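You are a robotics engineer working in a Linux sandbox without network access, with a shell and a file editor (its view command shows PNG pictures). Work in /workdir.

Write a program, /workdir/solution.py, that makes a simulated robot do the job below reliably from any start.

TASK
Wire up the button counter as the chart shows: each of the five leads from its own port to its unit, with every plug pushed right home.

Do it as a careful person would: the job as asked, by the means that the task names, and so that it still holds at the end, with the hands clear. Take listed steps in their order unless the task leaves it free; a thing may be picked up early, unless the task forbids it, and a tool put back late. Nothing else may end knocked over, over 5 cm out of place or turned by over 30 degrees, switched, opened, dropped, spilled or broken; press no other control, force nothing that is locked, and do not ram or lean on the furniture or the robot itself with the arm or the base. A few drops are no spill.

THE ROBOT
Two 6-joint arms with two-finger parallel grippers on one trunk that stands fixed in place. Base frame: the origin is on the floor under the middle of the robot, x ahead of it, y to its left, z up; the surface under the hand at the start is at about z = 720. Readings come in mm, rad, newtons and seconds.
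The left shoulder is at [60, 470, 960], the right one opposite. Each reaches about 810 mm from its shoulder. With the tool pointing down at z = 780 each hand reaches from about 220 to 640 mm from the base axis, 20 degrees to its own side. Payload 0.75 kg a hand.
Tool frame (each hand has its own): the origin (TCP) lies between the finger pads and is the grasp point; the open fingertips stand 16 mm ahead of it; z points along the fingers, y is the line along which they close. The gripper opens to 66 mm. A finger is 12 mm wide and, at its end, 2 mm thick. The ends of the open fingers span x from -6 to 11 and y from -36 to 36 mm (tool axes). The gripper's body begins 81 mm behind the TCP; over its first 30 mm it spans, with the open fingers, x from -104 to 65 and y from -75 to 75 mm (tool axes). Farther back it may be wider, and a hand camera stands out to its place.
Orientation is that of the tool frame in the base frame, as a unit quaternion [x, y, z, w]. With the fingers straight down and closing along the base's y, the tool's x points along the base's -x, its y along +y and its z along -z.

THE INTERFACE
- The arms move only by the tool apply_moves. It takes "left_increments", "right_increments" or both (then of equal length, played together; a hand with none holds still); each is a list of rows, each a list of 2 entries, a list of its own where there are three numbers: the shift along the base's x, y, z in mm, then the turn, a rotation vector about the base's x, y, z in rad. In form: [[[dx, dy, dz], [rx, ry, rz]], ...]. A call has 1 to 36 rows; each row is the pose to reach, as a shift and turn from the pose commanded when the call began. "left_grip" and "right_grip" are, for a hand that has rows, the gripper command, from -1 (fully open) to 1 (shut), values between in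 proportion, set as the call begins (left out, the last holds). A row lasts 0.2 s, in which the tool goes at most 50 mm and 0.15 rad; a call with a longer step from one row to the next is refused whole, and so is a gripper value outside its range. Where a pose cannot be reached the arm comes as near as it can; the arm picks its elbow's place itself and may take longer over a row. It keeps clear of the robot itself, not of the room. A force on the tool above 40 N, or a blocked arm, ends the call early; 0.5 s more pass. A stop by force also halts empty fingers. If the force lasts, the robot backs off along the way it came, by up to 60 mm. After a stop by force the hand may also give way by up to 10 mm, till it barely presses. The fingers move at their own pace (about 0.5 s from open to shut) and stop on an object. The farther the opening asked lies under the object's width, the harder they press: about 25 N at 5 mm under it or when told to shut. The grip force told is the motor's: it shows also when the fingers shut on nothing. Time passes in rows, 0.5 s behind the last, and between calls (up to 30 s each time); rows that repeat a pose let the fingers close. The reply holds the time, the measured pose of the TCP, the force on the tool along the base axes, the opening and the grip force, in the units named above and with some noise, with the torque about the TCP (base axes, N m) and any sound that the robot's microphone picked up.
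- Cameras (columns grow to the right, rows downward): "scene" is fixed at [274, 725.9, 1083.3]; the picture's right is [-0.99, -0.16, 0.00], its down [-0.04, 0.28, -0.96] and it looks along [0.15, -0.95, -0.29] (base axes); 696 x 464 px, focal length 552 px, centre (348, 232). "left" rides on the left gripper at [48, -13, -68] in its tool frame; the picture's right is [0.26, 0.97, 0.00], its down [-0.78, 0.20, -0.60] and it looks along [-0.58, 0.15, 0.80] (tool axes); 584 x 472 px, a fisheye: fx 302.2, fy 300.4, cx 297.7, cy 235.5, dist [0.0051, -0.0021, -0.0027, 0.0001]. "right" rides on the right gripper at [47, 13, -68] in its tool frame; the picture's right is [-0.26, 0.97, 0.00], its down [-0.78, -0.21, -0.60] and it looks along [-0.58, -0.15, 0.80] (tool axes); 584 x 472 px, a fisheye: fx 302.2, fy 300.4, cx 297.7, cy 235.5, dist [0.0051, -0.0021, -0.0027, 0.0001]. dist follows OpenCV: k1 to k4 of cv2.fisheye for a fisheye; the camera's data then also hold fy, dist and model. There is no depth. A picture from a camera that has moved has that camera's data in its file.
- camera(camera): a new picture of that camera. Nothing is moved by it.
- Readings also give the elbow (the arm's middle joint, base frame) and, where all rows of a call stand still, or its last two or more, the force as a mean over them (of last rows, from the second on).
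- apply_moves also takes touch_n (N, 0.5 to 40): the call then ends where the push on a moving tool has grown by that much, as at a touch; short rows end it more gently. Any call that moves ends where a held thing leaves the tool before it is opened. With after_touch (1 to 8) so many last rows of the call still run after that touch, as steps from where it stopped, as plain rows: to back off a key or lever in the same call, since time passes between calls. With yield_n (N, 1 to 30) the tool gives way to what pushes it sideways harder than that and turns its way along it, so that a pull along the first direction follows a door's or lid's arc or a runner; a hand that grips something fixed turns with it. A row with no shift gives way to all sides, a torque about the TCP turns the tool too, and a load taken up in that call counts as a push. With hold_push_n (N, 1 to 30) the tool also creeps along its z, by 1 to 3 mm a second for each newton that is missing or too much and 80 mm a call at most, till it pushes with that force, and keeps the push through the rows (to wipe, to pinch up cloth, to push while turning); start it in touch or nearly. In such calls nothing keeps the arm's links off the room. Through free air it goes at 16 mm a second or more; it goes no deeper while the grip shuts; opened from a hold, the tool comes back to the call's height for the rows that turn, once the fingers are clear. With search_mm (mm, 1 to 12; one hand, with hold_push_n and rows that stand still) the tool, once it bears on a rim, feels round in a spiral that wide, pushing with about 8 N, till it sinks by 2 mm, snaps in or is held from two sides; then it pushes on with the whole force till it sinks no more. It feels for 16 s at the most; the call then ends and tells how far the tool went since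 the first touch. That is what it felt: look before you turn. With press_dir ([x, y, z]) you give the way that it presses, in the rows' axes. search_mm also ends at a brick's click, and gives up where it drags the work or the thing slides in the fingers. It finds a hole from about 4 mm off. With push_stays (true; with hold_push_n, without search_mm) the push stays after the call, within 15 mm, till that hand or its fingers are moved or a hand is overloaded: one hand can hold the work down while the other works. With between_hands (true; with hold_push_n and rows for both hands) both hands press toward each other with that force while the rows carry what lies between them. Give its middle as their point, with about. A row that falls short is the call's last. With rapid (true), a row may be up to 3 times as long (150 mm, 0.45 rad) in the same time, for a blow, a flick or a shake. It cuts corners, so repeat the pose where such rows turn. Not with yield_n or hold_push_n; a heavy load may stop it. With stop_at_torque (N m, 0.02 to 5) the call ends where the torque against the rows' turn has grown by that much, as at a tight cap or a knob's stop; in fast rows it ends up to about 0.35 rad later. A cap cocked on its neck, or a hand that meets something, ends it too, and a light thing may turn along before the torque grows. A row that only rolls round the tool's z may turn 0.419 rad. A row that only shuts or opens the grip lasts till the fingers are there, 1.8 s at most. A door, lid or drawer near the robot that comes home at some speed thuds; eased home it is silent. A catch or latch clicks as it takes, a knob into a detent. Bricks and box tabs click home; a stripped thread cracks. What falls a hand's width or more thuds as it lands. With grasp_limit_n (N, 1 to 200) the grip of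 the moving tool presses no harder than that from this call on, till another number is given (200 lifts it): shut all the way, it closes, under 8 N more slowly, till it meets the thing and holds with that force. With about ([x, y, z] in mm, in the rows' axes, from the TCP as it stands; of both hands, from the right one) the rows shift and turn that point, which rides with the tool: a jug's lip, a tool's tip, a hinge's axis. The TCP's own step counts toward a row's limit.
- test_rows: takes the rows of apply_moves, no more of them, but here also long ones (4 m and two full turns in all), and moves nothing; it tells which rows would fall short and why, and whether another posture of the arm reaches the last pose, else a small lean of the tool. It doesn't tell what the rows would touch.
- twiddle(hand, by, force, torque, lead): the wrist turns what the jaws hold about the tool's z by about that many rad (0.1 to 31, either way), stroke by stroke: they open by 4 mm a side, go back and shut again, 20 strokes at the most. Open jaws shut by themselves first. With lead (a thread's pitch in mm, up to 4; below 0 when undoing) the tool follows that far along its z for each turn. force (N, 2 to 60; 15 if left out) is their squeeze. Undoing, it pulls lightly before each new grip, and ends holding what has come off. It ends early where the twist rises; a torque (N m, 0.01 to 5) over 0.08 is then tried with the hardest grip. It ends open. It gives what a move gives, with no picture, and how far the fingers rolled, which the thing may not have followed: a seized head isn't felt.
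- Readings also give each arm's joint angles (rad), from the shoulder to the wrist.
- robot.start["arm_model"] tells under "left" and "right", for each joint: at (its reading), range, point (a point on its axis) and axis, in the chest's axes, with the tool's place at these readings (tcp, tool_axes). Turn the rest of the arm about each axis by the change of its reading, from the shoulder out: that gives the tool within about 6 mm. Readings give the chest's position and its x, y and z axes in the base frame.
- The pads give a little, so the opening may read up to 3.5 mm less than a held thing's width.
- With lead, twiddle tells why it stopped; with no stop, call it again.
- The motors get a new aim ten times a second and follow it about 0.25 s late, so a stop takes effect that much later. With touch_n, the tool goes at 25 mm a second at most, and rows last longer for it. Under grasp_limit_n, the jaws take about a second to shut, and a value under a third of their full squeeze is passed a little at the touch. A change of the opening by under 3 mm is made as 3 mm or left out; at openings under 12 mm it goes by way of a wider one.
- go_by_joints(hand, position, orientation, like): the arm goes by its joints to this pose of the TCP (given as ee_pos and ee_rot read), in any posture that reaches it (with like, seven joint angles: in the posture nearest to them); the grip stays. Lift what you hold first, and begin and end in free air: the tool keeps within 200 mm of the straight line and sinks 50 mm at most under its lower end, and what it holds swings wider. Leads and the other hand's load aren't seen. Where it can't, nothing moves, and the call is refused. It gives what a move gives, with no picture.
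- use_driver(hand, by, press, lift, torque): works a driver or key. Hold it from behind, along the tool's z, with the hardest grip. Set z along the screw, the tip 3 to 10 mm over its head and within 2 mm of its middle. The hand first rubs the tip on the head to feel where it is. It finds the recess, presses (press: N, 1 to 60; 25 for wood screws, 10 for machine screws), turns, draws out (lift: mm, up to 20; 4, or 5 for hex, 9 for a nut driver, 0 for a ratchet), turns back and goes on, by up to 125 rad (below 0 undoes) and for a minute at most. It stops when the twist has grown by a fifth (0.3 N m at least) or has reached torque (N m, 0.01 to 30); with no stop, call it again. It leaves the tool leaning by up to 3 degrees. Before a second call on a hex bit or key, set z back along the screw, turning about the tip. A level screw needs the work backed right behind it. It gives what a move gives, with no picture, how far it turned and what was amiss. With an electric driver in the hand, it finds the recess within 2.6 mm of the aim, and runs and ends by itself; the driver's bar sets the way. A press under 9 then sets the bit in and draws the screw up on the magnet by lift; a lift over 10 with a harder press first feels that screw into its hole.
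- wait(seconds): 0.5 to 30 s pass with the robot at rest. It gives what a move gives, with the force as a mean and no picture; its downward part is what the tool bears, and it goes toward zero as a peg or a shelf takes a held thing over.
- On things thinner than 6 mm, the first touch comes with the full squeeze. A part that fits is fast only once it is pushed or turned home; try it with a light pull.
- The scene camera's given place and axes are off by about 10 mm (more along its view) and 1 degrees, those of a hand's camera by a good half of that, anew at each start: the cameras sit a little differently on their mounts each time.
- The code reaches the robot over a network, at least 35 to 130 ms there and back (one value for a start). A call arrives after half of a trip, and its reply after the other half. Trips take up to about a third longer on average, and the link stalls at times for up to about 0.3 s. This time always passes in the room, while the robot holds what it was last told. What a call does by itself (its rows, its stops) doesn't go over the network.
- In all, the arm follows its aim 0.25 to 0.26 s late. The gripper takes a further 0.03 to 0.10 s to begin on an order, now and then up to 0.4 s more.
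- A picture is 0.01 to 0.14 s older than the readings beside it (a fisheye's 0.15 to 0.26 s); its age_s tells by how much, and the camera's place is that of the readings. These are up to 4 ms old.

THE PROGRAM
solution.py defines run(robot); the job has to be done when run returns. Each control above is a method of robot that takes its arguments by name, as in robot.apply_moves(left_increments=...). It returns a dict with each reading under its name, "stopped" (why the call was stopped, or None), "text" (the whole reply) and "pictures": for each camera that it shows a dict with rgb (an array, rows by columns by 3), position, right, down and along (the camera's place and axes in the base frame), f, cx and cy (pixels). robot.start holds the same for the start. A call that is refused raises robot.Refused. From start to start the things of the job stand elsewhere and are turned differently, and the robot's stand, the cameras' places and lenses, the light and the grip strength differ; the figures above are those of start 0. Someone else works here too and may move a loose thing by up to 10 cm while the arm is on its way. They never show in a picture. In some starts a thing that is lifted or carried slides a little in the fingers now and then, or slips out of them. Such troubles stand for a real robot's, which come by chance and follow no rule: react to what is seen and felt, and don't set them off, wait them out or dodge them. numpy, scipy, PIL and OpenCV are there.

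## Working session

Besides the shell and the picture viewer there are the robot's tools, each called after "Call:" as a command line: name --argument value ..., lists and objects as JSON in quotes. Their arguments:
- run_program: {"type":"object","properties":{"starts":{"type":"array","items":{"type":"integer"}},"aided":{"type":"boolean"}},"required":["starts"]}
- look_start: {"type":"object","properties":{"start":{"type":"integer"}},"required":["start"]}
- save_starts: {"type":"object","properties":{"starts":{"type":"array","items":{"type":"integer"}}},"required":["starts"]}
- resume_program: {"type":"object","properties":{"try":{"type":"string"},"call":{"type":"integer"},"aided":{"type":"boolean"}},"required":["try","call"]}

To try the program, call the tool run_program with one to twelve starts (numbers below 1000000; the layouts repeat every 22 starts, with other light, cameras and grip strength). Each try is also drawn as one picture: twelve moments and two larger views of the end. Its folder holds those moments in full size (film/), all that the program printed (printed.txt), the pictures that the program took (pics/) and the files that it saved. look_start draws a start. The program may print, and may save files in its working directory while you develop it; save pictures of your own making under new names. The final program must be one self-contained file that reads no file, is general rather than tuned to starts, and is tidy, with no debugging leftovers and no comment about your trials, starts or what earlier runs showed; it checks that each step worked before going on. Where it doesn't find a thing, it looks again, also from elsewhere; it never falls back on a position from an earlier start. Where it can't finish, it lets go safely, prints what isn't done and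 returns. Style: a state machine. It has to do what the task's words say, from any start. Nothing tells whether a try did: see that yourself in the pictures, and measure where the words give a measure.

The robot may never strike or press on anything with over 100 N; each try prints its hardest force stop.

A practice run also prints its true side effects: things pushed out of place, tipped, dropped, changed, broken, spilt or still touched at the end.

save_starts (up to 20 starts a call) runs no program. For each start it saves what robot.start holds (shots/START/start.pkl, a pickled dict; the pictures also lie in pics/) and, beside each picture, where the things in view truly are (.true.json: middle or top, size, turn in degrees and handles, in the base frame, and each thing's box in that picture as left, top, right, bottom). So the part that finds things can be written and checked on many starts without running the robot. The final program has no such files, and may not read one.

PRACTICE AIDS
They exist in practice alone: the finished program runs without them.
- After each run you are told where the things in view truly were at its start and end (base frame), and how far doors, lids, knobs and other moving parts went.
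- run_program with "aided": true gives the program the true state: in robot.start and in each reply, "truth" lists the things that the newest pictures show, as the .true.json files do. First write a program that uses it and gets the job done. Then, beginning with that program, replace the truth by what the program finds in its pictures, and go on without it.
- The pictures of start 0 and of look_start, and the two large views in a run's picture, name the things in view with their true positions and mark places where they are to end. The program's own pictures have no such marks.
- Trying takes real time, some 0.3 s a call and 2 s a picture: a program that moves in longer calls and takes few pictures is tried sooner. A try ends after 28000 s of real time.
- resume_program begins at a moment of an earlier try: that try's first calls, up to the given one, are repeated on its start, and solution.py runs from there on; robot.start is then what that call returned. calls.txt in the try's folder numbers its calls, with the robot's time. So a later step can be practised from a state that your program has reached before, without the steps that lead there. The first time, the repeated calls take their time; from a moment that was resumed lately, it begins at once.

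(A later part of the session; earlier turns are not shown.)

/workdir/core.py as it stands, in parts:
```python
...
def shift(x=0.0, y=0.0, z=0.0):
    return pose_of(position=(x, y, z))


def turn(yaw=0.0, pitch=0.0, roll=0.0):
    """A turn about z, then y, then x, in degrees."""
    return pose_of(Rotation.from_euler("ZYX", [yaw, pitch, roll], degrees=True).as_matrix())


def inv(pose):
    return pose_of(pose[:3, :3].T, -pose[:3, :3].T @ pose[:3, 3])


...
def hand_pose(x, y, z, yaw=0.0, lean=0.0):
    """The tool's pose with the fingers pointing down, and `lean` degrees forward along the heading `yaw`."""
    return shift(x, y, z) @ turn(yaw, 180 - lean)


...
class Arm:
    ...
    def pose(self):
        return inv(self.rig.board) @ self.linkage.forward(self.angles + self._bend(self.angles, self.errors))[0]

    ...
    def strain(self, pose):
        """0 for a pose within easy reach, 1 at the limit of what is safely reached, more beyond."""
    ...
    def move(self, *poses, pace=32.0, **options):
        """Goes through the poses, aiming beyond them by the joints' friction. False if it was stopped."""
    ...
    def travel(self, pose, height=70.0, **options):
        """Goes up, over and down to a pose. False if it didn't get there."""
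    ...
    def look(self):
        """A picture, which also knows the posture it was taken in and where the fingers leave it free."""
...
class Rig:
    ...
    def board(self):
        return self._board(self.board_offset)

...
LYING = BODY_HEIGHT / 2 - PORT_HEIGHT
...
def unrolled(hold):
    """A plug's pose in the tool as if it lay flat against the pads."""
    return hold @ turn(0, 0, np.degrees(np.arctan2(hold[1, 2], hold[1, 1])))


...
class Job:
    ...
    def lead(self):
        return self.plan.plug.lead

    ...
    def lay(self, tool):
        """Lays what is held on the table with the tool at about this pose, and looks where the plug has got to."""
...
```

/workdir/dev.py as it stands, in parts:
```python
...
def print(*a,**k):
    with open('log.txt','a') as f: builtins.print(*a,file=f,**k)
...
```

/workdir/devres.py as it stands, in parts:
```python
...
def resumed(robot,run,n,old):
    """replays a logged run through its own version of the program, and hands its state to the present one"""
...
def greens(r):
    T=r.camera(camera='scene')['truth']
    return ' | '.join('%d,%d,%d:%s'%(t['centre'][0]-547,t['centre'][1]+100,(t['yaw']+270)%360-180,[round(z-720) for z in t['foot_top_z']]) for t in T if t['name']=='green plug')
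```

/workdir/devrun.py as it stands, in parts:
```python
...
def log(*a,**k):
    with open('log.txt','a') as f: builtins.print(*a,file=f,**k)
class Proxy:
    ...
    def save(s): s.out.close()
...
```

```bash
cd /workdir && cat tside.py tboot.py brief.py seg.sh devres.py; ls runs | tail -80 | tr '\n' ' '; diff cores/core_036.py cores/core_turnover.py
```

```text
from devrun import *
import sys
for run in sys.argv[1:]:
    L=load_log(run); last=None; out=[]
    for n,l in enumerate(L):
        T=[t for t in l[2].get('truth') or [] if t['name']=='green plug']
        if l[0]=='camera' and len(T)==2 and all(t['foot_top_z'][0]<724 or t['centre'][2]>764 and t['centre'][0]>525 for t in T):
            s=' '.join('%d,%d,%d:%s'%(t['centre'][0]-547,t['centre'][1]+100,(t['yaw']+270)%360-180,'P' if t['centre'][2]>760 else '%d'%(t['foot_top_z'][1]-720)) for t in T)
            key=tuple((round(t['centre'][0]/25),round(t['centre'][1]/25),t['foot_top_z'][1]) for t in T)
            if key!=last: out.append('%d[%s]'%(n,s))
            last=key
    print(run,' '.join(out[:int(40)])); del L
from devres import *
j,_=resumed(None,'036_start271',205,'core_036'); lead=LEADS[3]
print(j.rig.arms[0].linkage.range.round(2).tolist())
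for bx,by in product((497,547),(-50,-100,-150)):
  j.rig.board_offset[:2]=[bx-520,by+70]
  port=lead.ports[0]; out=[]
  for a in j.rig.arms:
    for way,flip in product((1,-1),(0,180)):
      for r2 in (45,55,65):
        best=(np.inf,)
        for lean in range(-40,71,10):
            T=at_port(port)@shift(-39)@turn(0,0,way*r2)@turn(flip,180-lean)@shift(z=-13)
            if collides(T,6): continue
            s=a.strain(T)
            if s<best[0]: best=(round(s,2),lean,a.posture(T)[0][3:].round(1).tolist(),round(np.linalg.norm(apply(a.rig.board@T,a.linkage.wrist)-a.linkage.points[1])))
        if best[0]<1.3: out.append((a.side[0],way*r2,flip,*map(str,best)))
  print('board',bx,by)
  for o in out: print('    ',*o)
"""the unusual lines of each run's brief"""
import sys,re
for d in sys.argv[1:]:
    print('==',d)
    for l in open(d+'/brief.txt').read().split('\n'):
        l=re.sub(r'( i)+','',l); l=re.sub(r'( \d+:-?\d+){4,}( \d+:-?\d+\*)',r' ..\2',l); l=re.sub(r' gap(-?0\.\d|-1\.\d)/(-0.3|0.2|0.7)',' g',l)
        if re.search('SET_|PUT_|BACK|FAIL|RES|REC|<|END|Err|None',l.replace('INSPECT-FAIL','')): print(l.replace('INSPECT-FAIL','IF')[:330])
#!/bin/bash
awk -v a=$2 -v b=$3 '$1 ~ /^[0-9]+$/ {p=($1>=a && $1<=b)} p' runs/$1/log.txt | cut -c1-${4:-210}
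"""a Job that goes on from a resumed moment, with the calibration of a logged run of the same start"""
import sys; sys.path.insert(0,'/workdir')
from core import *
from devrun import *
def calibrated(j,run):
    L=load_log(run); k=0
    for name,kw,rep in L[1:]:
        if name=='camera':
            a=j.rig.arms[kw['camera']=='left']; a.width=66
            live=j.rig.robot; j.rig.robot=type('R',(),{'camera':lambda s,camera:rep})()
            j.rig.sight(a.look()); j.rig.robot=live; k+=1
            if k==12: break
        else:
            for a in j.rig.arms: a._read(rep)
def first_start(run):
    with open(f'/workdir/runs/{run}/log.pkl','rb') as f: return pickle.load(f)[2]
def seat_all(j,but=()):
    for lead in LEADS:
        for port in lead.ports:
            if port.name in but: continue
            arm=j.rig.arms[int(port.y>100)]; g=Grasp(15,26,0,0,0.7); plug=Plug(lead,shift(-100,0,LYING),1)
            plan=Plan(plug,None,port,g,shift(-115,0,LYING),np.zeros(3),np.zeros(2),100,arm,True)
            s=j.seatings[port]=Seating(plan,inv(g.tool(lead,shift(-15))),0); s.home=True; s.snap_force=13.; s.pushes=1
            j.wanted[lead].remove(port)
class Handover(Exception): pass
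def resumed(robot,run,n,old):
    """replays a logged run through its own version of the program, and hands its state to the present one"""
    import importlib.util, core
    spec=importlib.util.spec_from_file_location('old','/workdir/cores/%s.py'%old); c=importlib.util.module_from_spec(spec); spec.loader.exec_module(c)
    import os
    cache='/workdir/tmp/state_%s_%d.pkl'%(run,n); sys.modules['old']=c
    if not os.path.exists(cache):
        r=Replay(run); j=c.Job(r); state=j.calibrate
        while r.n<n: state=state()
        assert r.n==n,r.n
        j.rig.robot=None; pickle.dump((j,state.__name__),open(cache,'wb'))
    class U(pickle.Unpickler):
        def find_class(s,m,name):
            if m=='old' and name=='Plan' and 'partner' not in c.Plan._fields: return OldPlan
            if m=='old' and name in('Lead','Port'): return Same
            return getattr(core,name) if m=='old' else super().find_class(m,name)
    class Same:
        def __new__(cls,name,*rest): return {**{l.colour:l for l in core.LEADS},**{p.name:p for l in core.LEADS for p in l.ports}}[name]
    class OldPlan:
        def __new__(cls,plug,*rest): return core.Plan(plug,None,*rest)
    j,state=U(open(cache,'rb')).load(); j.rig.robot=robot
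    same={l:l for l in core.LEADS}
    def fix(p): p.lead=same[p.lead]
    for p in j.table.plugs+[j.plan.plug]+[s.plan.plug for s in j.seatings.values()]+[s.plug for s in j.planner.setbacks]: fix(p)
    j.planner.left=[(same[l],p) for l,p in j.planner.left]
    return j,state
def greens(r):
    T=r.camera(camera='scene')['truth']
    return ' | '.join('%d,%d,%d:%s'%(t['centre'][0]-547,t['centre'][1]+100,(t['yaw']+270)%360-180,[round(z-720) for z in t['foot_top_z']]) for t in T if t['name']=='green plug')
025_start6 025_start7 026_start10 026_start11 026_start12 026_start15 026_start16 026_start18 026_start19 026_start20 026_start21 027_start10 027_start18 027_start20 027_start3 027_start4 027_start5 027_start8 027_start9 028_start18 029_start57 029_start58 029_start61 031_start110 031_start112 031_start114 031_start117 031_start120 031_start122 031_start128 031_start130 031_start61 032_start220 032_start221 032_start222 032_start223 032_start224 032_start225 032_start226 032_start227 032_start228 032_start229 032_start230 033_start221 033_start225 033_start227 034_start227 035_start227 036_start243 036_start247 036_start249 036_start252 036_start254 036_start260 036_start271 036_start293 037_start271 038_start271 039_start271 040_start271 041_start271 042_start271 043_start271 044_start271 045_start271 046_start271 047_start271 048_start293 049_start293 050_start271 051_start271 052_start293 053_start334 053_start337 053_start340 053_start342 053_start348 053_start350 053_start359 053_start381 1085a1086,1095
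> def turning(lead, lying, way):
>     """The tool's poses for laying a plug that stands on its side flat, in the direction `way` (1 or -1).
> 
>     The hand can't tilt that far near the table. So it takes the round boot while it is tilted the other way.
>     """
>     boot = lying @ shift(-39, 0, (lead.width - BODY_HEIGHT) / 2)
>     return [shift(z=rise) @ boot @ turn(0, 0, way * roll) @ turn(0, 176) @ shift(z=-13)
>             for rise, roll in ((0, -22), (6, -22), (6, 15), (6, 50), (-2, 50))]
> 
> 
1217,1218c1227,1235
<     def place(self, plan, hold, lifted):
<         """A clear place for a held plug, near the pose it was lifted from, where it can be taken to a port; or None."""
---
>     def turning_cost(self, arm, lead, lying, way):
>         tools = turning(lead, lying, way)
>         return self._reach_cost(arm, tools[0], 16) + self._reach_cost(arm, tools[-2], 16)
> 
>     def place(self, plan, hold, lifted, way=0):
>         """A clear place for a held plug, near the pose it was lifted from; or None.
> 
>         There it can be taken to its port, and first be turned over if a `way` is given.
>         """
1237a1255,1256
>             if cost < least and way:
>                 cost += min(6, 2 * self.turning_cost(plan.arm, lead, pose, way))
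1316c1335
<         self.roll = self.misses = self.choices = 0
---
>         self.roll, self.misses, self.choices, self.way = 0, 0, 0, 1
1653c1672
<         """Lays the held plug on a clear spot, to be taken anew. A keyed one that is on its side is tipped over."""
---
>         """Lays the held plug on a clear spot, to be taken anew."""
1656,1659c1675,1702
<         if self.holds_plug() and not self.holds_upright():
<             self.hold = unrolled(self.hold) @ turn(0, 0, 45 * (-1) ** len(self.planner.left))
<         place = self.planner.place(self.plan, self.hold, self.lifted @ self.hold)
<         return self.survey if place is not None and self.lay(place @ inv(self.hold)) else self.put_back
---
>         way = self.way * (self.holds_plug() and not self.holds_upright())
>         place = self.planner.place(self.plan, self.hold, self.lifted @ self.hold, way)
>         if place is None or not self.lay(place @ inv(self.hold)):
>             return self.put_back
>         return self.turn_over if way else self.survey
> 
>     def turn_over(self):
>         """Lays a keyed plug that stands on its side flat. If its cable's twist undoes that, the other way is next."""
>         arm, lead = self.arm, self.lead
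>         options = [(self.planner.turning_cost(arm, lead, plug.lying, way) + 2 * (way != self.way), plug, way)
>                    for plug in self.table.plugs_of(lead) if plug.near(self.focus, 40) for way in (1, -1)]
>         cost, plug, way = min(options, key=lambda option: option[0], default=(np.inf, None, 0))
>         if cost == np.inf:
>             return self.survey
>         arm.move(*[turning(lead, plug.lying, way)[0] @ shift(z=-height) for height in (90, 45)], opening=40)
>         picture = arm.look()
>         pose, share = fit_plug(picture, arm.camera(picture), lead.on_side, plug.pose, [2, 2, 1.5, 6, 3, 4])
>         if share > 0.5:
>             take, *rest, last = turning(lead, Plug(lead, shift(z=-2) @ pose).lying, way)
>             for height in (22, 10, 0):
>                 arm.move(take @ shift(z=-height), opening=16)
>             if arm.grip(0) and self.holds_anything() and not self.holds_plug() and arm.move(*rest, pace=20):
>                 self.way = -way
>                 arm.move(last)
>             arm.grip(arm.width + 8)
>         arm.move(arm.pose @ shift(z=-90))
>         self.table.forget(lead)
>         return self.survey
```

```bash
cd /workdir && for d in runs/02[5-9]_* runs/031_* runs/036_* runs/053_*; do n=$(grep -c . $d/brief.txt 2>/dev/null); g=$(grep -E '^ *[0-9]+ gre' $d/brief.txt | wc -l); s=$(grep -E '^ *[0-9]+ gre' $d/brief.txt | grep -E ' w1[01]\.[0-9]' | wc -l); st=${d##*start}; echo -n "${d#runs/}(L$((st%22))):g$g/s$s  "; done; echo; cat exp.py | head -80; df -h /workdir | tail -1; du -sh runs
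```

```text
025_start0(L0):g2/s0  025_start1(L1):g3/s0  025_start10(L10):g6/s0  025_start2(L2):g3/s0  025_start6(L6):g2/s0  025_start7(L7):g3/s0  026_start10(L10):g5/s0  026_start11(L11):g4/s0  026_start12(L12):g9/s0  026_start15(L15):g2/s0  026_start16(L16):g4/s0  026_start18(L18):g29/s3  026_start19(L19):g2/s0  026_start20(L20):g3/s0  026_start21(L21):g3/s0  027_start10(L10):g3/s0  027_start18(L18):g2/s0  027_start20(L20):g8/s0  027_start3(L3):g2/s0  027_start4(L4):g7/s0  027_start5(L5):g3/s0  027_start8(L8):g3/s0  027_start9(L9):g3/s0  028_start18(L18):g0/s0  029_start57(L13):g0/s0  029_start58(L14):g0/s0  029_start61(L17):g0/s0  031_start110(L0):g2/s0  031_start112(L2):g2/s0  031_start114(L4):g2/s0  031_start117(L7):g10/s4  031_start120(L10):g2/s0  031_start122(L12):g5/s0  031_start128(L18):g3/s0  031_start130(L20):g4/s0  031_start61(L17):g3/s0  036_start243(L1):g2/s0  036_start247(L5):g3/s0  036_start249(L7):g4/s0  036_start252(L10):g3/s0  036_start254(L12):g3/s0  036_start260(L18):g4/s0  036_start271(L7):g33/s30  036_start293(L7):g48/s39  053_start334(L4):g5/s0  053_start337(L7):g3/s0  053_start340(L10):g2/s0  053_start342(L12):g3/s0  053_start348(L18):g6/s0  053_start350(L20):g3/s0  053_start359(L7):g49/s38  053_start381(L7):g3/s0  
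from core import *
from devrun import *
PORTS={'blue':(194.8,80),'red':(344,40),'black':(0,-374.2),'green':(-40,-267.6),'yellow':(-80,-167.8)}
LEN={'blue':(56,14),'yellow':(56,14),'red':(72,30),'black':(52,10),'green':(51,9)}
TOUR={'right':[(-110,-40,60,0,42),(-90,-60,40,75,25),(-90,-150,60,5,35),(-80,-40,40,-45,25),(-70,-10,20,10,35),(-70,-270,60,-10,25)],
      'left':[(-110,130,60,-15,42),(-90,110,40,-75,25),(-80,200,70,-5,38),(-80,110,40,30,30),(-70,100,20,-10,38),(-70,300,60,-10,35)]}
def show(p): return np.r_[p[:3,3],Rotation.from_matrix(p[:3,:3]).as_euler('ZYX',degrees=True)].round(1)
def park(a): a.move(hand_pose(-220,70+a.sign*400,170,0,5),pace=44)
def tour(rig):
    park(rig.arms[1])
    for a in rig.arms:
        for p in TOUR[a.side]:
            T=hand_pose(*p); a.move(T,pace=44); e=untwist(inv(T)@a.pose)
            pic=a.look(); c0=a.camera(pic); n=rig.sight(pic); d=untwist(inv(c0)@a.camera(pic))
            log(a.side,p,'strain %.2f'%a.strain(T),'err',e[:3].round(1),n,d[:3].round(1),np.degrees(d[3:]).round(1))
        park(a)
    b=rig.board[:3,3]; O=np.array([496.7+50*round((b[0]-497)/50),50*round(b[1]/50),765.5]); log('board',b,heading(rig.board),O)
    return O
def plugs(truth,O,c):
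    out=[]
    for t in truth:
        if t['name']==c+' plug':
            L,pin=LEN[c]; out.append(shift(*(np.array(t['centre'])-O))@turn(t['yaw']+90,90-t['tilt'])@shift(L/2-pin))
    return out
def grip(lean,roll=0,back=17,deep=11): return shift(-back)@turn(0,0,roll)@turn(0,180-lean)@shift(0,0,-deep)
K=np.array([75,200,200,60,80,40.])
def push(a,pose,point,F,rows=3):
    q=a.posture(pose)[0]; _,ax,pt=a.linkage.forward(q)
    tau=np.cross(ax,apply(a.rig.board,point)-pt)@a.rig.board[:3,0]*F/1000
    way=np.sign(a.posture(shift(2)@pose)[0]-q)
    lag=tau/K+0.85*a.PLAY*way
    t=np.linspace(0,1,rows+1)[1:,None].tolist()+[[1]]
    return a._run(a.angles+(q-a.angles)*t,a.lag+(lag-a.lag)*t)
def near(r,O,c,at): return min(plugs(r.truth,O,c),key=lambda p:np.linalg.norm(p[:3,3]-at[:3,3]))
def low(lean,clear): # depth along the tool at which the tips clear the table by so much
    l=np.radians(lean); return (17.7*np.cos(l)+8.98*np.sin(l)-6+clear)/np.cos(l)
def fetch(r,rig,O,a,c,guess,lean=24,back=15):
    a.move(hand_pose(guess[0]-80,guess[1],200,0,5),pace=44,opening=66); a.look()
    ps=plugs(r.truth,O,c); ps=[p for p in ps if p[2,3]<-25]
    P=min(ps,key=lambda p:np.linalg.norm(p[:2,3]-guess)); log('==',c,show(P))
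    P=shift(P[0,3],P[1,3],LYING)@turn(heading(P)); T=P@grip(lean,back=back,deep=low(lean,0.7)); log('strain',a.strain(T))
    a.move(shift(z=50)@T,opening=40); rig.sight(a.look())
    a.move(shift(z=20)@T,opening=28); a.look(); a.move(shift(z=10)@T); a.move(T); log('down',(a.pose[:3,3]-T[:3,3]),a.force,r.extra())
    a.stay(2,opening=0); log('shut',a.width,a.squeeze,(a.pose[:3,3]-T[:3,3]),a.force); a.look()
    H=inv(a.pose)@P; H[1,3]=0; G=inv(H)
    a.move(shift(z=60)@T); a.look(); log('held',show(inv(a.pose@inv(G))@near(r,O,c,a.pose)))
    return G
/dev/vda        252G  6.4G   75G   8% /
4.6G	runsgrep: runs/028_start18/brief.txt: No such file or directory
grep: runs/028_start18/brief.txt: No such file or directory
grep: runs/029_start57/brief.txt: No such file or directory
grep: runs/029_start57/brief.txt: No such file or directory
grep: runs/029_start58/brief.txt: No such file or directory
grep: runs/029_start58/brief.txt: No such file or directory
grep: runs/029_start61/brief.txt: No such file or directory
grep: runs/029_start61/brief.txt: No such file or directory
```

```bash
cd /workdir && python brief.py runs/053_start337 runs/053_start381 | cut -c1-260; sed -n 1,22p runs/053_start359/brief.txt | cut -c1-220
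```

```text
== runs/053_start337
  39 yel(-30,-304,-83) r(15,18,15,0,0.7)>start k: w12.0 SET_DOWN
 103 gre(-39,157,83) r(15,34,-15,0,0.7) move: w16.5 SET_DOWN
 442 red(-164,-116,-109) r(20,4,0,0,5.2)s52 move: w12.0 <455 blocked> PUT_BACK
 463 red(-145,-64,-99) r(15,4,0,0,5.2) move: w12.0 DRAPED475 PUT_BACK
 483 red(-146,-70,-96) r(15,11,0,0,5.2) move: w12.2 PUT_BACK
 545 check g w12.0 RESEAT 10:11 13:11 13:11 g
 561 check g w16.0 RESEAT 10:10 13:11 13:11 g
 576 check g w12.0 RESEAT 10:14 13:15 13:15 g
 591 check g w12.0 RESEAT 10:15 13:15 13:15 g
 606 check gap1.0/1.2 w16.0 RESEAT 13:14 g
 619 check g w12.0 RESEAT 13:12 16:13 16:13 g
 634 check g g w12.0 RESEAT 10:16 13:16 13:16 g
 651 check gap2.0/-0.3 w12.0 RESEAT 10:13 13:13 13:13 gap1.2/-0.3
 667 check g w12.0 RESEAT 10:31 13:32 13:32 g
END calls 683 cpu 68 wall 1646 missing []
== runs/053_start381
  66 gre(-38,158,83) l(11,4,-15,0,0.7) move: w15.8 SET_DOWN
 392 bla(-148,167,92) r(20,34)>POWER: w11.9 h.57 SET_DOWN
 418 bla(-175,117,59) r(26,18) move: w10.9 SET_DOWN
 440 bla(-178,114,72) r(50,18,0,0,-0.3) move: w2.0 SET_DOWN
 506 check g g g g gap1.0/0.2 w15.8 RESEAT 13:11 16:11 16:11 g
 529 check g g g gap1.0/-0.3 w11.9 RESEAT 10:15 13:15 13:15 g
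END calls 554 cpu 60 wall 1250 missing []
 i i
  37 yel(-30,-304,-83) r(15,18,15,0,0.7)>start k: w12.0 h.80 4:4 7:6 10:10 10:12 10:14 10:15* 10:16 gap0.1/-0.3 i i
  72 red(-138,-185,-92) r(15,18)>FEEDER: w11.8 h.85 4:5 10:15 10:21 10:27 10:31* 10:31 gap-0.2/-0.3 i
 111 gre(-42,159,81) l(15,4,-15,0,0.7) move: w16.8 SET_DOWN
 137 check MISSED-FAIL ['start key'] gap-0.0/-0.3
 139 gre(-200,160,103) r(15,26)>PRINT: w15.8 h.93 4:3 7:4 8:5 10:8 10:10* 10:10 gap-0.9/0.2 i
 171 yel(-67,75,78) r(15,18,-15,0,0.7)>START: w11.8 SET_DOWN i
 192 yel(-189,57,105) r(15,18)>START: w12.0 h.83 4:3 7:4 8:3 11:3 14:4 10:4 13:4 16:4 16:4 16:4 BACK_OFF h.76 4:3 7:4 8:11 10:12 13:14 13:14 16:18* 16:18 gap-0.3/-0.3 i
 244 bla(-105,-430,-86) r(15,11)>battery: w12.0 h.72 4:2 7:4 8:6 10:8 13:10* 13:11 gap0.1/0.7 i
 283 gre(-136,-355,-92) r(15,11)>label p: w10.7 SET_DOWN i
 305 blu(-97,349,88) l(15,26)>light g: w11.8 h.76 4:2 7:5 10:9 10:12 10:13 10:15* 10:15 gap0.2/-0.3
 344 check MISSED-FAIL ['start key'] gap0.3/-0.3 i
 349 blu(-113,-27,-59) r(20,26)>GATE: w11.8 h.76 4:3 7:6 10:10 10:12 10:15* 10:15 gap-0.0/-0.3 i
 391 red(-146,295,79) l(15,18)>bowl fe: w10.7 h.78 4:4 7:9 10:16 10:21 10:27* 10:28 gap0.5/-0.3 i
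 430 bla(-183,158,100) r(15,26)>POWER: w11.8 h.61 4:3 7:4 8:6 10:7 13:9 13:11* 13:11 gap-0.1/-0.3 i
 470 gre(-168,-345,-114) r(15,11)>label p: w10.7 SET_DOWN i
 492 gre(-165,-325,26) r(15,4,10,0,0.7)>label p: w18.5 SET_DOWN
 511 gre(-228,-335,-13) r(15,4,-10,0,0.7)>label p: w10.9 SET_DOWN i
 532 gre(-152,-289,62) r(15,4)>label p: w10.9 SET_DOWN
 552 gre(-193,-330,10) r(15,4,10,0,0.7)>label p: w10.9 SET_DOWN
 571 gre(-224,-295,48) r(15,4,10,0,0.7)>label p: w10.9 SET_DOWN i
 592 gre(-244,-295,21) r(15,4,10,0,0.7)>label p: w10.9 SET_DOWN i
```

```bash
cd /workdir && cat pv.py; python tside.py 053_start359 053_start337 053_start381 | cut -c1-1500; ./seg.sh 053_start359 275 310 200; cat xbend.py
```

```text
"""montage of the hand pictures of a run at the given calls (or the next picture after each)"""
import sys,pickle,cv2; from mont import mont
run=sys.argv[1]; L=__import__('devrun').load_log(run); ims=[];lab=[]
for n in map(int,sys.argv[4:]):
    while L[n][0]!='camera': n+=1
    ims.append(L[n][2]['pictures'][L[n][1]['camera']]['rgb'][:350,40:550,::-1].copy()); lab.append('%d %s'%(n,L[n][1]['camera']))
mont(ims,'/workdir/tmp/pv.png',int(sys.argv[2]),float(sys.argv[3]),lab)
053_start359 3[-40,156,83:12 -124,-322,-104:13] 128[-201,160,104:12 -125,-313,-98:13] 167[-17,-40,0:P -119,-331,-98:20] 188[-17,-40,0:P -121,-342,-102:20] 203[-17,-40,0:P -121,-338,124:17] 279[-17,-40,0:P -137,-361,92:17] 300[-17,-40,0:P -184,-380,73:17] 404[-17,-40,0:P -168,-346,135:17] 488[-17,-40,-1:P -166,-326,-144:24] 509[-17,-40,-1:P -219,-333,168:20] 528[-17,-39,-1:P -153,-291,-117:20] 550[-17,-39,-1:P -189,-328,-169:20] 569[-17,-39,-2:P -222,-296,-132:18] 588[-17,-39,-2:P -245,-296,-158:19] 609[-17,-39,-2:P -261,-274,-144:19] 630[-17,-39,-2:P -254,-286,-161:17] 645[-17,-39,-2:P -253,-289,-162:17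] 662[-17,-39,-2:P -221,-269,-106:17] 681[-17,-39,-2:P -266,-272,-160:17] 702[-17,-39,-2:P -269,-273,-152:19] 723[-17,-39,-2:P -267,-271,-167:17] 744[-17,-39,-2:P -265,-271,-146:19] 765[-17,-39,-2:P -254,-286,-153:17] 786[-17,-39,-2:P -273,-268,-152:19] 807[-17,-39,-2:P -268,-271,-162:17] 828[-17,-39,-2:P -207,-300,-126:17] 847[-17,-39,-2:P -188,-341,-178:20] 872[-17,-39,-2:P -250,-253,-130:19] 912[-17,-39,-2:P -225,-239,52:20] 931[-17,-39,-3:P -257,-213,8:22] 952[-17,-39,-3:P -254,-190,40:21] 971[-17,-39,-3:P -230,-129,107:48] 1016[-17,-39,-3:P -231,-131,109:43] 1019[-17,-39,-3:P -230,-132,108:48] 1072[-17,-39,-3:P -223,75,-123:12] 1096[-17,-39,-2:P -108,31,125:20] 1103[-17,-39,-2:P -110,33,128:20] 1117[-17,-39,-2:P -164,12,132:17] 1136[-17,-39,-2:P -180,-26,-161:20] 1155[-17,-39,-2:P -166,-75,2:17]
053_start337 3[-40,156,83:12 -124,-322,-104:13] 121[-181,120,104:12 -124,-349,-101:14] 326[-17,-40,0:P -126,-371,-129:13] 408[-17,-40,0:P -17,-268,0:P] 453[-17,-40,0:P -17,-268,0:P] 503[-18,-39,-4:P -17,-268,-2:P] 520[-18,-38,-5:P -17,-268,-2:P] 542[-18,-38,-5:P -17,-268,-2:P]
053_start381 3[-40,156,83:12 -124,-322,-104:13] 85[-180,122,113:12 -123,-336,-104:14] 107[-185,136,104:12 -123,-336,-103:14] 204[-17,-40,0:P -123,-360,-117:13] 219[-17,-40,-1:P -123,-363,-122:13] 281[-17,-39,-2:P -17,-268,1:P]
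 279 survey   -> choose blu(-97,346,87) blu(-106,-20,-92) red(-146,383,109)! bla(-158,166,98) gre(-137,-362,86)
 281 choose   -> inspect green [-137, -347, -38, 87, -1, -1] 1.69 right (15, 11, 0, 0, 0.7) label printer direct slide [ -1. -20.] err [-0.9, -2.5, -1.2, -5.1, -1.0]
 281 inspect  -> choose 
 283 choose   -> approach green [-137, -371, -39, -93, -1, 0] 1.49 right (15, 11, 0, 0, 0.7) label printer direct slide [ 1. 20.] err [0.3, 6.2, -1.8, 175.2, -0.6]
 283 approach -> grasp 
      shut 10.7 32.7
 286 grasp    -> lift w 10.7/32 err [   0.9    0.4   -3.  -110.     0. ] roll 0 pads [-17.8   0.   -1.8]
 290 lift     -> set_down 
 294 set_down -> survey 
 300 survey   -> choose blu(-97,346,87) blu(-106,-20,-92) red(-146,383,109)! bla(-158,166,98) gre(-190,-381,-119)
 302 choose   -> inspect blue [-97, 362, -40, 88, 2, -2] 1.94 left (15, 26, 0, 0, 0.7) light gate direct slide [ -1. -20.] err [-1.6, -2.9, -0.5, -0.4, 1.6]
 302 inspect  -> choose 
 305 choose   -> approach blue [-97, 365, -40, 89, -1, 2] 1.98 left (15, 26, 0, 0, 0.7) light gate direct slide [ -0. -20.] err [-1.3, -0.1, -0.9, 0.6, -1.0]
 305 approach -> grasp 
      shut 11.8 33.1
 308 grasp    -> lift w 11.8/33 err [0.  0.5 0.  0.7 0. ] roll 0 pads [-17.9   0.   -0.9]
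import sys; sys.path.insert(0,'/workdir')
from devres import *
from exp import show
def trial(robot,way,yaw,pull=0,tip=48):
    r=Proxy(robot); j,_=resumed(r,'036_start271',205,'core_036'); a=j.arm; lead=j.lead
    log('start',way,yaw,greens(r),a.width)
    hold=unrolled(j.hold); j.lifted=a.pose; P=a.pose@j.hold; P=Plug(lead,P).lying; log(show(P),show(a.pose@hold))
    def tool(z,yw,roll): return shift(z=z)@P@shift(-50)@turn(yw)@shift(50+pull*abs(yw/yaw))@turn(0,0,way*roll)@inv(hold)
    for z,yw,roll in ((8,0,0),(55,0,0),(55,0,70),(25,0,60),(25,yaw/2,60),(25,yaw,60),(25,yaw,tip)):
        t=tool(z,yw,roll)
        if collides(t,12) or a.strain(t)>1.3: log('skip',z,yw,roll,a.strain(t)); continue
        a.move(t); log('  ',z,yw,roll,'strain %.1f'%a.strain(t),(a.pose[:3,3]-t[:3,3]).round(1),a.width,greens(r))
    j.hold=hold@turn(0,0,-way*tip); j.lay(tool(0,yaw,tip)); log('laid',greens(r)); 
    a.travel(hand_pose(-290,-100,210,0,0),opening=66); a.look(); log('away',greens(r))
    r.save()
```

```bash
cd /workdir && ls runs/053_start359 runs/053_start359/film; python pv.py 053_start359 3 0.9 3 128 167 188 279 300
```

```text
runs/053_start359:
brief.txt
calls.txt
film
film.png
log.pkl
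log.txt
pics
printed.txt
solution.py

runs/053_start359/film:
00_0s.png
01_54s.png
02_143s.png
03_225s.png
04_345s.png
05_527s.png
06_804s.png
07_993s.png
08_1236s.png
09_1524s.png
10_2088s.png
11_2360s.png
```

View /workdir/tmp/pv.png

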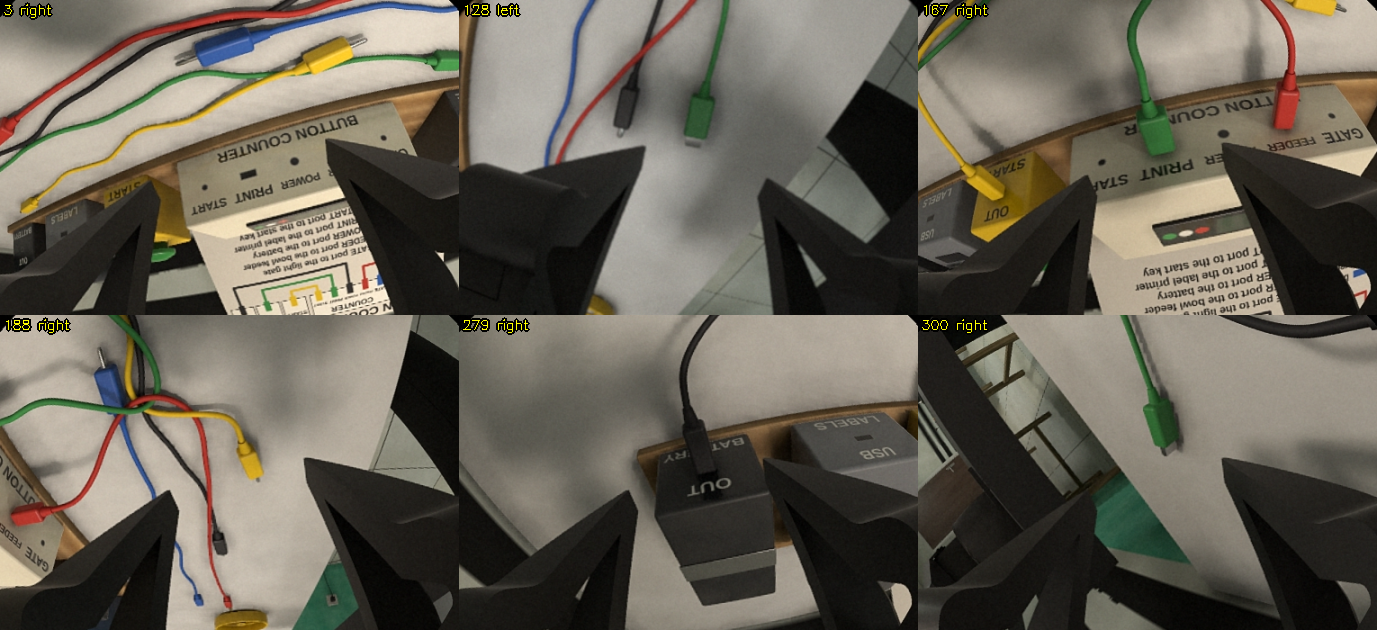

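```bash
cd /workdir && cat > xstretch.py <<'E'
import sys; sys.path.insert(0,'/workdir')
from devres import *
from exp import show
def trial(robot,chords,way=0,direction=-117,at=('053_start359',290,'core_053')):
    r=Proxy(robot); j,_=resumed(r,*at); a=j.arm; lead=j.lead
    log('start',way,greens(r),a.width,j.rig.board[:3,3])
    hold=unrolled(j.hold); anchor=shift(-42,[p for p in lead.ports if p not in j.wanted[lead]][0].y,0)@turn(direction)
    def tool(chord,z,roll=0): return shift(z=LYING+z)@anchor@shift(chord+42)@turn(0,0,roll)@inv(hold)
    for c in chords:
        t=tool(c,30); a.move(t); log('  ',c,'strain %.1f'%a.strain(t),(a.pose[:3,3]-t[:3,3]).round(1),a.force,a.width,greens(r)); a.look()
    j.hold=hold@turn(0,0,-way); j.lay(tool(chords[-1]-12,0,way)); log('laid',greens(r))
    a.travel(hand_pose(-240,-250,210,0,0),opening=66); a.look(); log('away',greens(r))
    r.save()
E
cat > solution.py <<'E'
import sys; sys.path.insert(0,'/workdir')
import xstretch
def run(robot): xstretch.trial(robot,[360,390,405,420,430])
E
cat devrun.py; grep -n -E '^ *(28[6-9]|29[0-4]) ' runs/053_start359/calls.txt | cut -c1-150
```

```text
"""logging proxy for experiments"""
import pickle, numpy as np, builtins, time, traceback
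np.set_printoptions(precision=2,suppress=True,linewidth=220)
def log(*a,**k):
    with open('log.txt','a') as f: builtins.print(*a,file=f,**k)
class Proxy:
    def __init__(s,r): s.r=r; s.start=r.start; s.Refused=r.Refused; s.n=0; s.truth={}; s.out=open('log.pkl','wb'); pickle.dump(('start',{},r.start),s.out); s.last=r.start; s.note(r.start)
    def note(s,rep):
        if rep.get('truth'): s.truth=rep['truth']
    def __getattr__(s,name):
        f=getattr(s.r,name)
        def call(**k):
            s.n+=1; rep=f(**k); s.note(rep); pickle.dump((name,k,rep),s.out)
            if name!='camera': s.last=rep
            return rep
        return call
    def extra(s): return [x for x in s.last['text'].split('\n') if not x.startswith(('left','right','chest','time'))]
    def save(s): s.out.close()
def load_log(run):
    L=[]
    with open(f'/workdir/runs/{run}/log.pkl','rb') as f:
        try:
            while True: L.append(pickle.load(f))
        except EOFError: pass
    return L[0] if isinstance(L[0],list) else L
class Replay:
    """feeds a saved log back to the program"""
    class Refused(Exception): pass
    def __init__(s,run): s.L=load_log(run); s.start=s.L[0][2]; s.n=0
    def __getattr__(s,name):
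        def call(**k):
            s.n+=1; assert s.L[s.n][0]==name,(s.n,name,s.L[s.n][0]); return s.L[s.n][2]
        return call
286:286 470.2 s camera
287:287 471.5 s apply_moves
288:288 472.6 s apply_moves
289:289 473.8 s apply_moves
290:290 475.1 s apply_moves
291:291 476.1 s apply_moves
292:292 477.2 s apply_moves
293:293 478.6 s apply_moves
294:294 478.6 s camera
```

```bash
cd /workdir && sed -i "s/('053_start359',290,/('053_start359',294,/" xstretch.py && python -c "
from devres import *
j,s=resumed(None,'053_start359',294,'core_053'); print(s,j.arm.side,j.arm.width,j.rig.board[:3,3])"
```

```text
set_down right 10.7 [541.41 -99.41 766.77]
```

Call:
resume_program --try "053_start359" --call 294 --aided true

```text
start 359: the program ran to its end; ended at 498 s after 26 calls; force stops 0; side effects: none; picture: runs/054_start359/film.png
truly, at the start (base frame, mm): blue lead middle [447.0, 65.0, 722.0]; blue plug middle [451.0, 251.0, 726.0], turned -1.0 degrees; blue plug middle [443.0, -121.0, 726.0], turned 178.0 degrees; red lead middle [423.0, -22.0, 723.0]; red plug middle [416.0, 251.0, 726.0], turned 3.0 degrees; red plug middle [408.0, -295.0, 726.0], turned 177.0 degrees; black lead middle [427.0, -228.0, 722.0]; black plug middle [398.0, 73.0, 726.0], turned 5.0 degrees; black plug middle [444.0, -530.0, 726.0], turned -176.0 degrees; green lead middle [465.0, -183.0, 723.0]; green plug middle [507.0, 56.0, 726.0], turned -7.0 degrees; green plug middle [423.0, -422.0, 726.0], turned 166.0 degrees; yellow lead middle [501.0, -230.0, 723.0]; yellow plug middle [475.0, -56.0, 727.0], turned 14.0 degrees; yellow plug middle [516.0, -405.0, 726.0], turned -174.0 degrees; new sieve middle [387.0, 390.0, 733.0], turned -90.0 degrees
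truly, at the end (base frame, mm): blue lead middle [447.0, 65.0, 722.0]; blue plug middle [451.0, 251.0, 726.0], turned -2.0 degrees; blue plug middle [441.0, -121.0, 726.0], turned 177.0 degrees; red lead middle [422.0, -56.0, 737.0]; red plug middle [400.0, 164.0, 726.0], turned -11.0 degrees; red plug middle [541.0, -60.0, 766.0], turned -90.0 degrees; black lead middle [421.0, -237.0, 729.0]; black plug middle [387.0, 62.0, 726.0], turned 6.0 degrees; black plug middle [530.0, -475.0, 766.0], turned -90.0 degrees; green lead middle [399.0, -301.0, 734.0]; green plug middle [530.0, -140.0, 766.0], turned -89.0 degrees; green plug middle [310.0, -524.0, 728.0], turned 137.0 degrees; yellow lead middle [462.0, -193.0, 744.0]; yellow plug middle [533.0, -180.0, 766.0], turned -90.0 degrees; yellow plug middle [533.0, -268.0, 766.0], turned -90.0 degrees; new sieve middle [387.0, 390.0, 733.0], turned -90.0 degrees
```

```bash
cd /workdir && cat runs/054_start359/log.txt | cut -c1-220; python pv.py 054_start359 3 0.9 3 6 9 12 22 26
```

```text
start 0 -17,-40,0:[40, 53] | -136,-339,26:[57, 75] 10.7 [541.41 -99.41 766.77]
   360 strain 0.0 [ 2.4  2.6 -0.2] [ 2.6  1.6 -2.3] 10.7 -17,-40,0:[40, 53] | -216,-381,83:[30, 47]
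   390 strain 0.0 [-0.4 -0.6  0.2] [ 3.5  1.6 -2.5] 10.7 -17,-40,0:[40, 53] | -232,-411,-59:[31, 48]
   405 strain 0.1 [-0.1  0.  -0.4] [ 3.1  0.5 -2.5] 10.7 -17,-40,0:[40, 53] | -238,-424,10:[30, 47]
   420 strain 0.1 [-1.   1.3 -0.6] [ 3.9  1.4 -3.8] 10.7 -17,-40,1:[40, 53] | -246,-436,53:[29, 47]
   430 strain 0.2 [-0.8 -0.4  0.1] [ 4.   2.3 -2.2] 10.7 -17,-40,1:[40, 52] | -251,-446,51:[30, 48]
laid -17,-40,1:[40, 52] | -237,-424,-133:[0, 17]
away -17,-40,1:[40, 52] | -237,-424,-133:[0, 17]
```

View /workdir/tmp/pv.png

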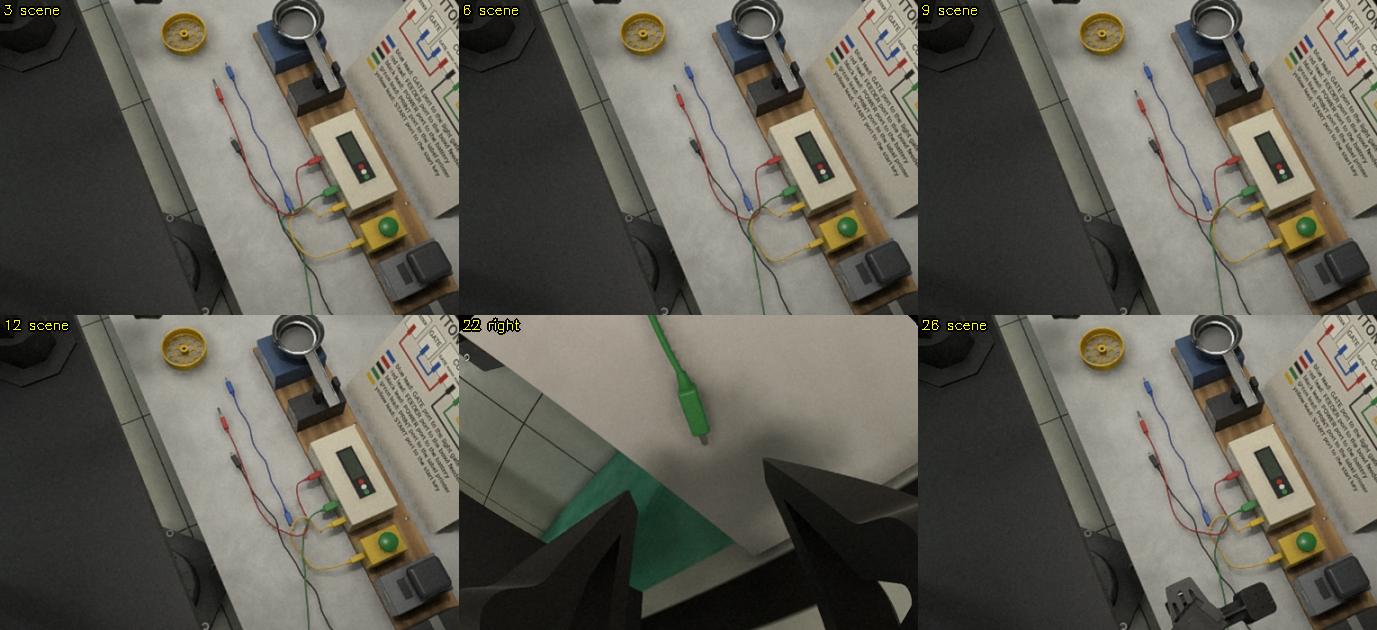

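```bash
cd /workdir && cat > solution.py <<'E'
import sys; sys.path.insert(0,'/workdir')
import xstretch
def run(robot): xstretch.trial(robot,[390,430,440],way=48)
E
```

```text
(no output)
```

Call:
resume_program --try "053_start359" --call 294 --aided true

```text
start 359: the program ran to its end; ended at 494 s after 17 calls; force stops 0; side effects: none; picture: runs/055_start359/film.png
truly, at the start (base frame, mm): blue lead middle [447.0, 65.0, 722.0]; blue plug middle [451.0, 251.0, 726.0], turned -1.0 degrees; blue plug middle [443.0, -121.0, 726.0], turned 178.0 degrees; red lead middle [423.0, -22.0, 723.0]; red plug middle [416.0, 251.0, 726.0], turned 3.0 degrees; red plug middle [408.0, -295.0, 726.0], turned 177.0 degrees; black lead middle [427.0, -228.0, 722.0]; black plug middle [398.0, 73.0, 726.0], turned 5.0 degrees; black plug middle [444.0, -530.0, 726.0], turned -176.0 degrees; green lead middle [465.0, -183.0, 723.0]; green plug middle [507.0, 56.0, 726.0], turned -7.0 degrees; green plug middle [423.0, -422.0, 726.0], turned 166.0 degrees; yellow lead middle [501.0, -230.0, 723.0]; yellow plug middle [475.0, -56.0, 727.0], turned 14.0 degrees; yellow plug middle [516.0, -405.0, 726.0], turned -174.0 degrees; new sieve middle [387.0, 390.0, 733.0], turned -90.0 degrees
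truly, at the end (base frame, mm): blue lead middle [447.0, 65.0, 722.0]; blue plug middle [451.0, 251.0, 726.0], turned -2.0 degrees; blue plug middle [441.0, -121.0, 726.0], turned 177.0 degrees; red lead middle [425.0, -68.0, 738.0]; red plug middle [397.0, 146.0, 726.0], turned -10.0 degrees; red plug middle [541.0, -60.0, 766.0], turned -90.0 degrees; black lead middle [421.0, -236.0, 730.0]; black plug middle [387.0, 64.0, 726.0], turned 6.0 degrees; black plug middle [530.0, -475.0, 766.0], turned -90.0 degrees; green lead middle [393.0, -312.0, 732.0]; green plug middle [530.0, -142.0, 766.0], turned -86.0 degrees; green plug middle [305.0, -527.0, 728.0], turned 50.0 degrees; yellow lead middle [463.0, -193.0, 745.0]; yellow plug middle [533.0, -180.0, 766.0], turned -90.0 degrees; yellow plug middle [533.0, -268.0, 766.0], turned -90.0 degrees; new sieve middle [387.0, 390.0, 733.0], turned -90.0 degrees
```

```bash
cd /workdir && cat runs/055_start359/log.txt | cut -c1-220; sed -i 's/way=48/way=-48/' solution.py
```

```text
start 48 -17,-40,0:[40, 53] | -136,-339,26:[57, 75] 10.7 [541.41 -99.41 766.77]
   390 strain 0.0 [2.2 2.5 0.5] [ 3.9  0.9 -2.8] 10.7 -17,-40,0:[40, 53] | -229,-408,34:[31, 48]
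   430 strain 0.2 [0.2 0.3 0. ] [ 3.9  1.4 -4. ] 10.7 -17,-40,1:[40, 53] | -250,-446,29:[30, 47]
   440 strain 0.2 [ 0.8  1.3 -0.7] [ 4.3  2.8 -3.2] 10.7 -17,-41,2:[40, 52] | -254,-454,-5:[29, 46]
laid -17,-42,5:[40, 52] | -243,-436,-136:[31, 76]
away -17,-42,4:[40, 52] | -242,-427,140:[0, 17]
```

Call:
resume_program --try "053_start359" --call 294 --aided true

```text
start 359: the program ran to its end; ended at 498 s after 20 calls; force stops 0; side effects: none; picture: runs/056_start359/film.png
truly, at the start (base frame, mm): blue lead middle [447.0, 65.0, 722.0]; blue plug middle [451.0, 251.0, 726.0], turned -1.0 degrees; blue plug middle [443.0, -121.0, 726.0], turned 178.0 degrees; red lead middle [423.0, -22.0, 723.0]; red plug middle [416.0, 251.0, 726.0], turned 3.0 degrees; red plug middle [408.0, -295.0, 726.0], turned 177.0 degrees; black lead middle [427.0, -228.0, 722.0]; black plug middle [398.0, 73.0, 726.0], turned 5.0 degrees; black plug middle [444.0, -530.0, 726.0], turned -176.0 degrees; green lead middle [465.0, -183.0, 723.0]; green plug middle [507.0, 56.0, 726.0], turned -7.0 degrees; green plug middle [423.0, -422.0, 726.0], turned 166.0 degrees; yellow lead middle [501.0, -230.0, 723.0]; yellow plug middle [475.0, -56.0, 727.0], turned 14.0 degrees; yellow plug middle [516.0, -405.0, 726.0], turned -174.0 degrees; new sieve middle [387.0, 390.0, 733.0], turned -90.0 degrees
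truly, at the end (base frame, mm): blue lead middle [447.0, 65.0, 722.0]; blue plug middle [451.0, 251.0, 726.0], turned -2.0 degrees; blue plug middle [441.0, -121.0, 726.0], turned 177.0 degrees; red lead middle [423.0, -65.0, 736.0]; red plug middle [399.0, 150.0, 726.0], turned -10.0 degrees; red plug middle [541.0, -60.0, 766.0], turned -90.0 degrees; black lead middle [421.0, -236.0, 730.0]; black plug middle [387.0, 64.0, 726.0], turned 6.0 degrees; black plug middle [530.0, -475.0, 766.0], turned -90.0 degrees; green lead middle [399.0, -303.0, 733.0]; green plug middle [530.0, -141.0, 766.0], turned -88.0 degrees; green plug middle [306.0, -524.0, 728.0], turned 133.0 degrees; yellow lead middle [463.0, -193.0, 744.0]; yellow plug middle [533.0, -180.0, 766.0], turned -90.0 degrees; yellow plug middle [533.0, -268.0, 766.0], turned -90.0 degrees; new sieve middle [387.0, 390.0, 733.0], turned -90.0 degrees
```

```bash
cd /workdir && cat runs/056_start359/log.txt | cut -c1-220
```

```text
start -48 -17,-40,0:[40, 53] | -136,-339,26:[57, 75] 10.7 [541.41 -99.41 766.77]
   390 strain 0.0 [2.3 2.5 0. ] [ 3.8  0.8 -2.8] 10.7 -17,-40,0:[40, 53] | -230,-408,16:[30, 47]
   430 strain 0.2 [0.3 0.4 0. ] [ 4.   1.3 -3.8] 10.7 -17,-40,1:[40, 53] | -250,-446,37:[30, 47]
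   440 strain 0.2 [ 1.   1.5 -0.5] [ 3.9  2.6 -1.9] 10.7 -17,-41,2:[40, 52] | -253,-454,2:[29, 47]
laid -17,-41,2:[40, 52] | -241,-424,-137:[0, 17]
away -17,-41,2:[40, 52] | -241,-424,-137:[0, 17]
```

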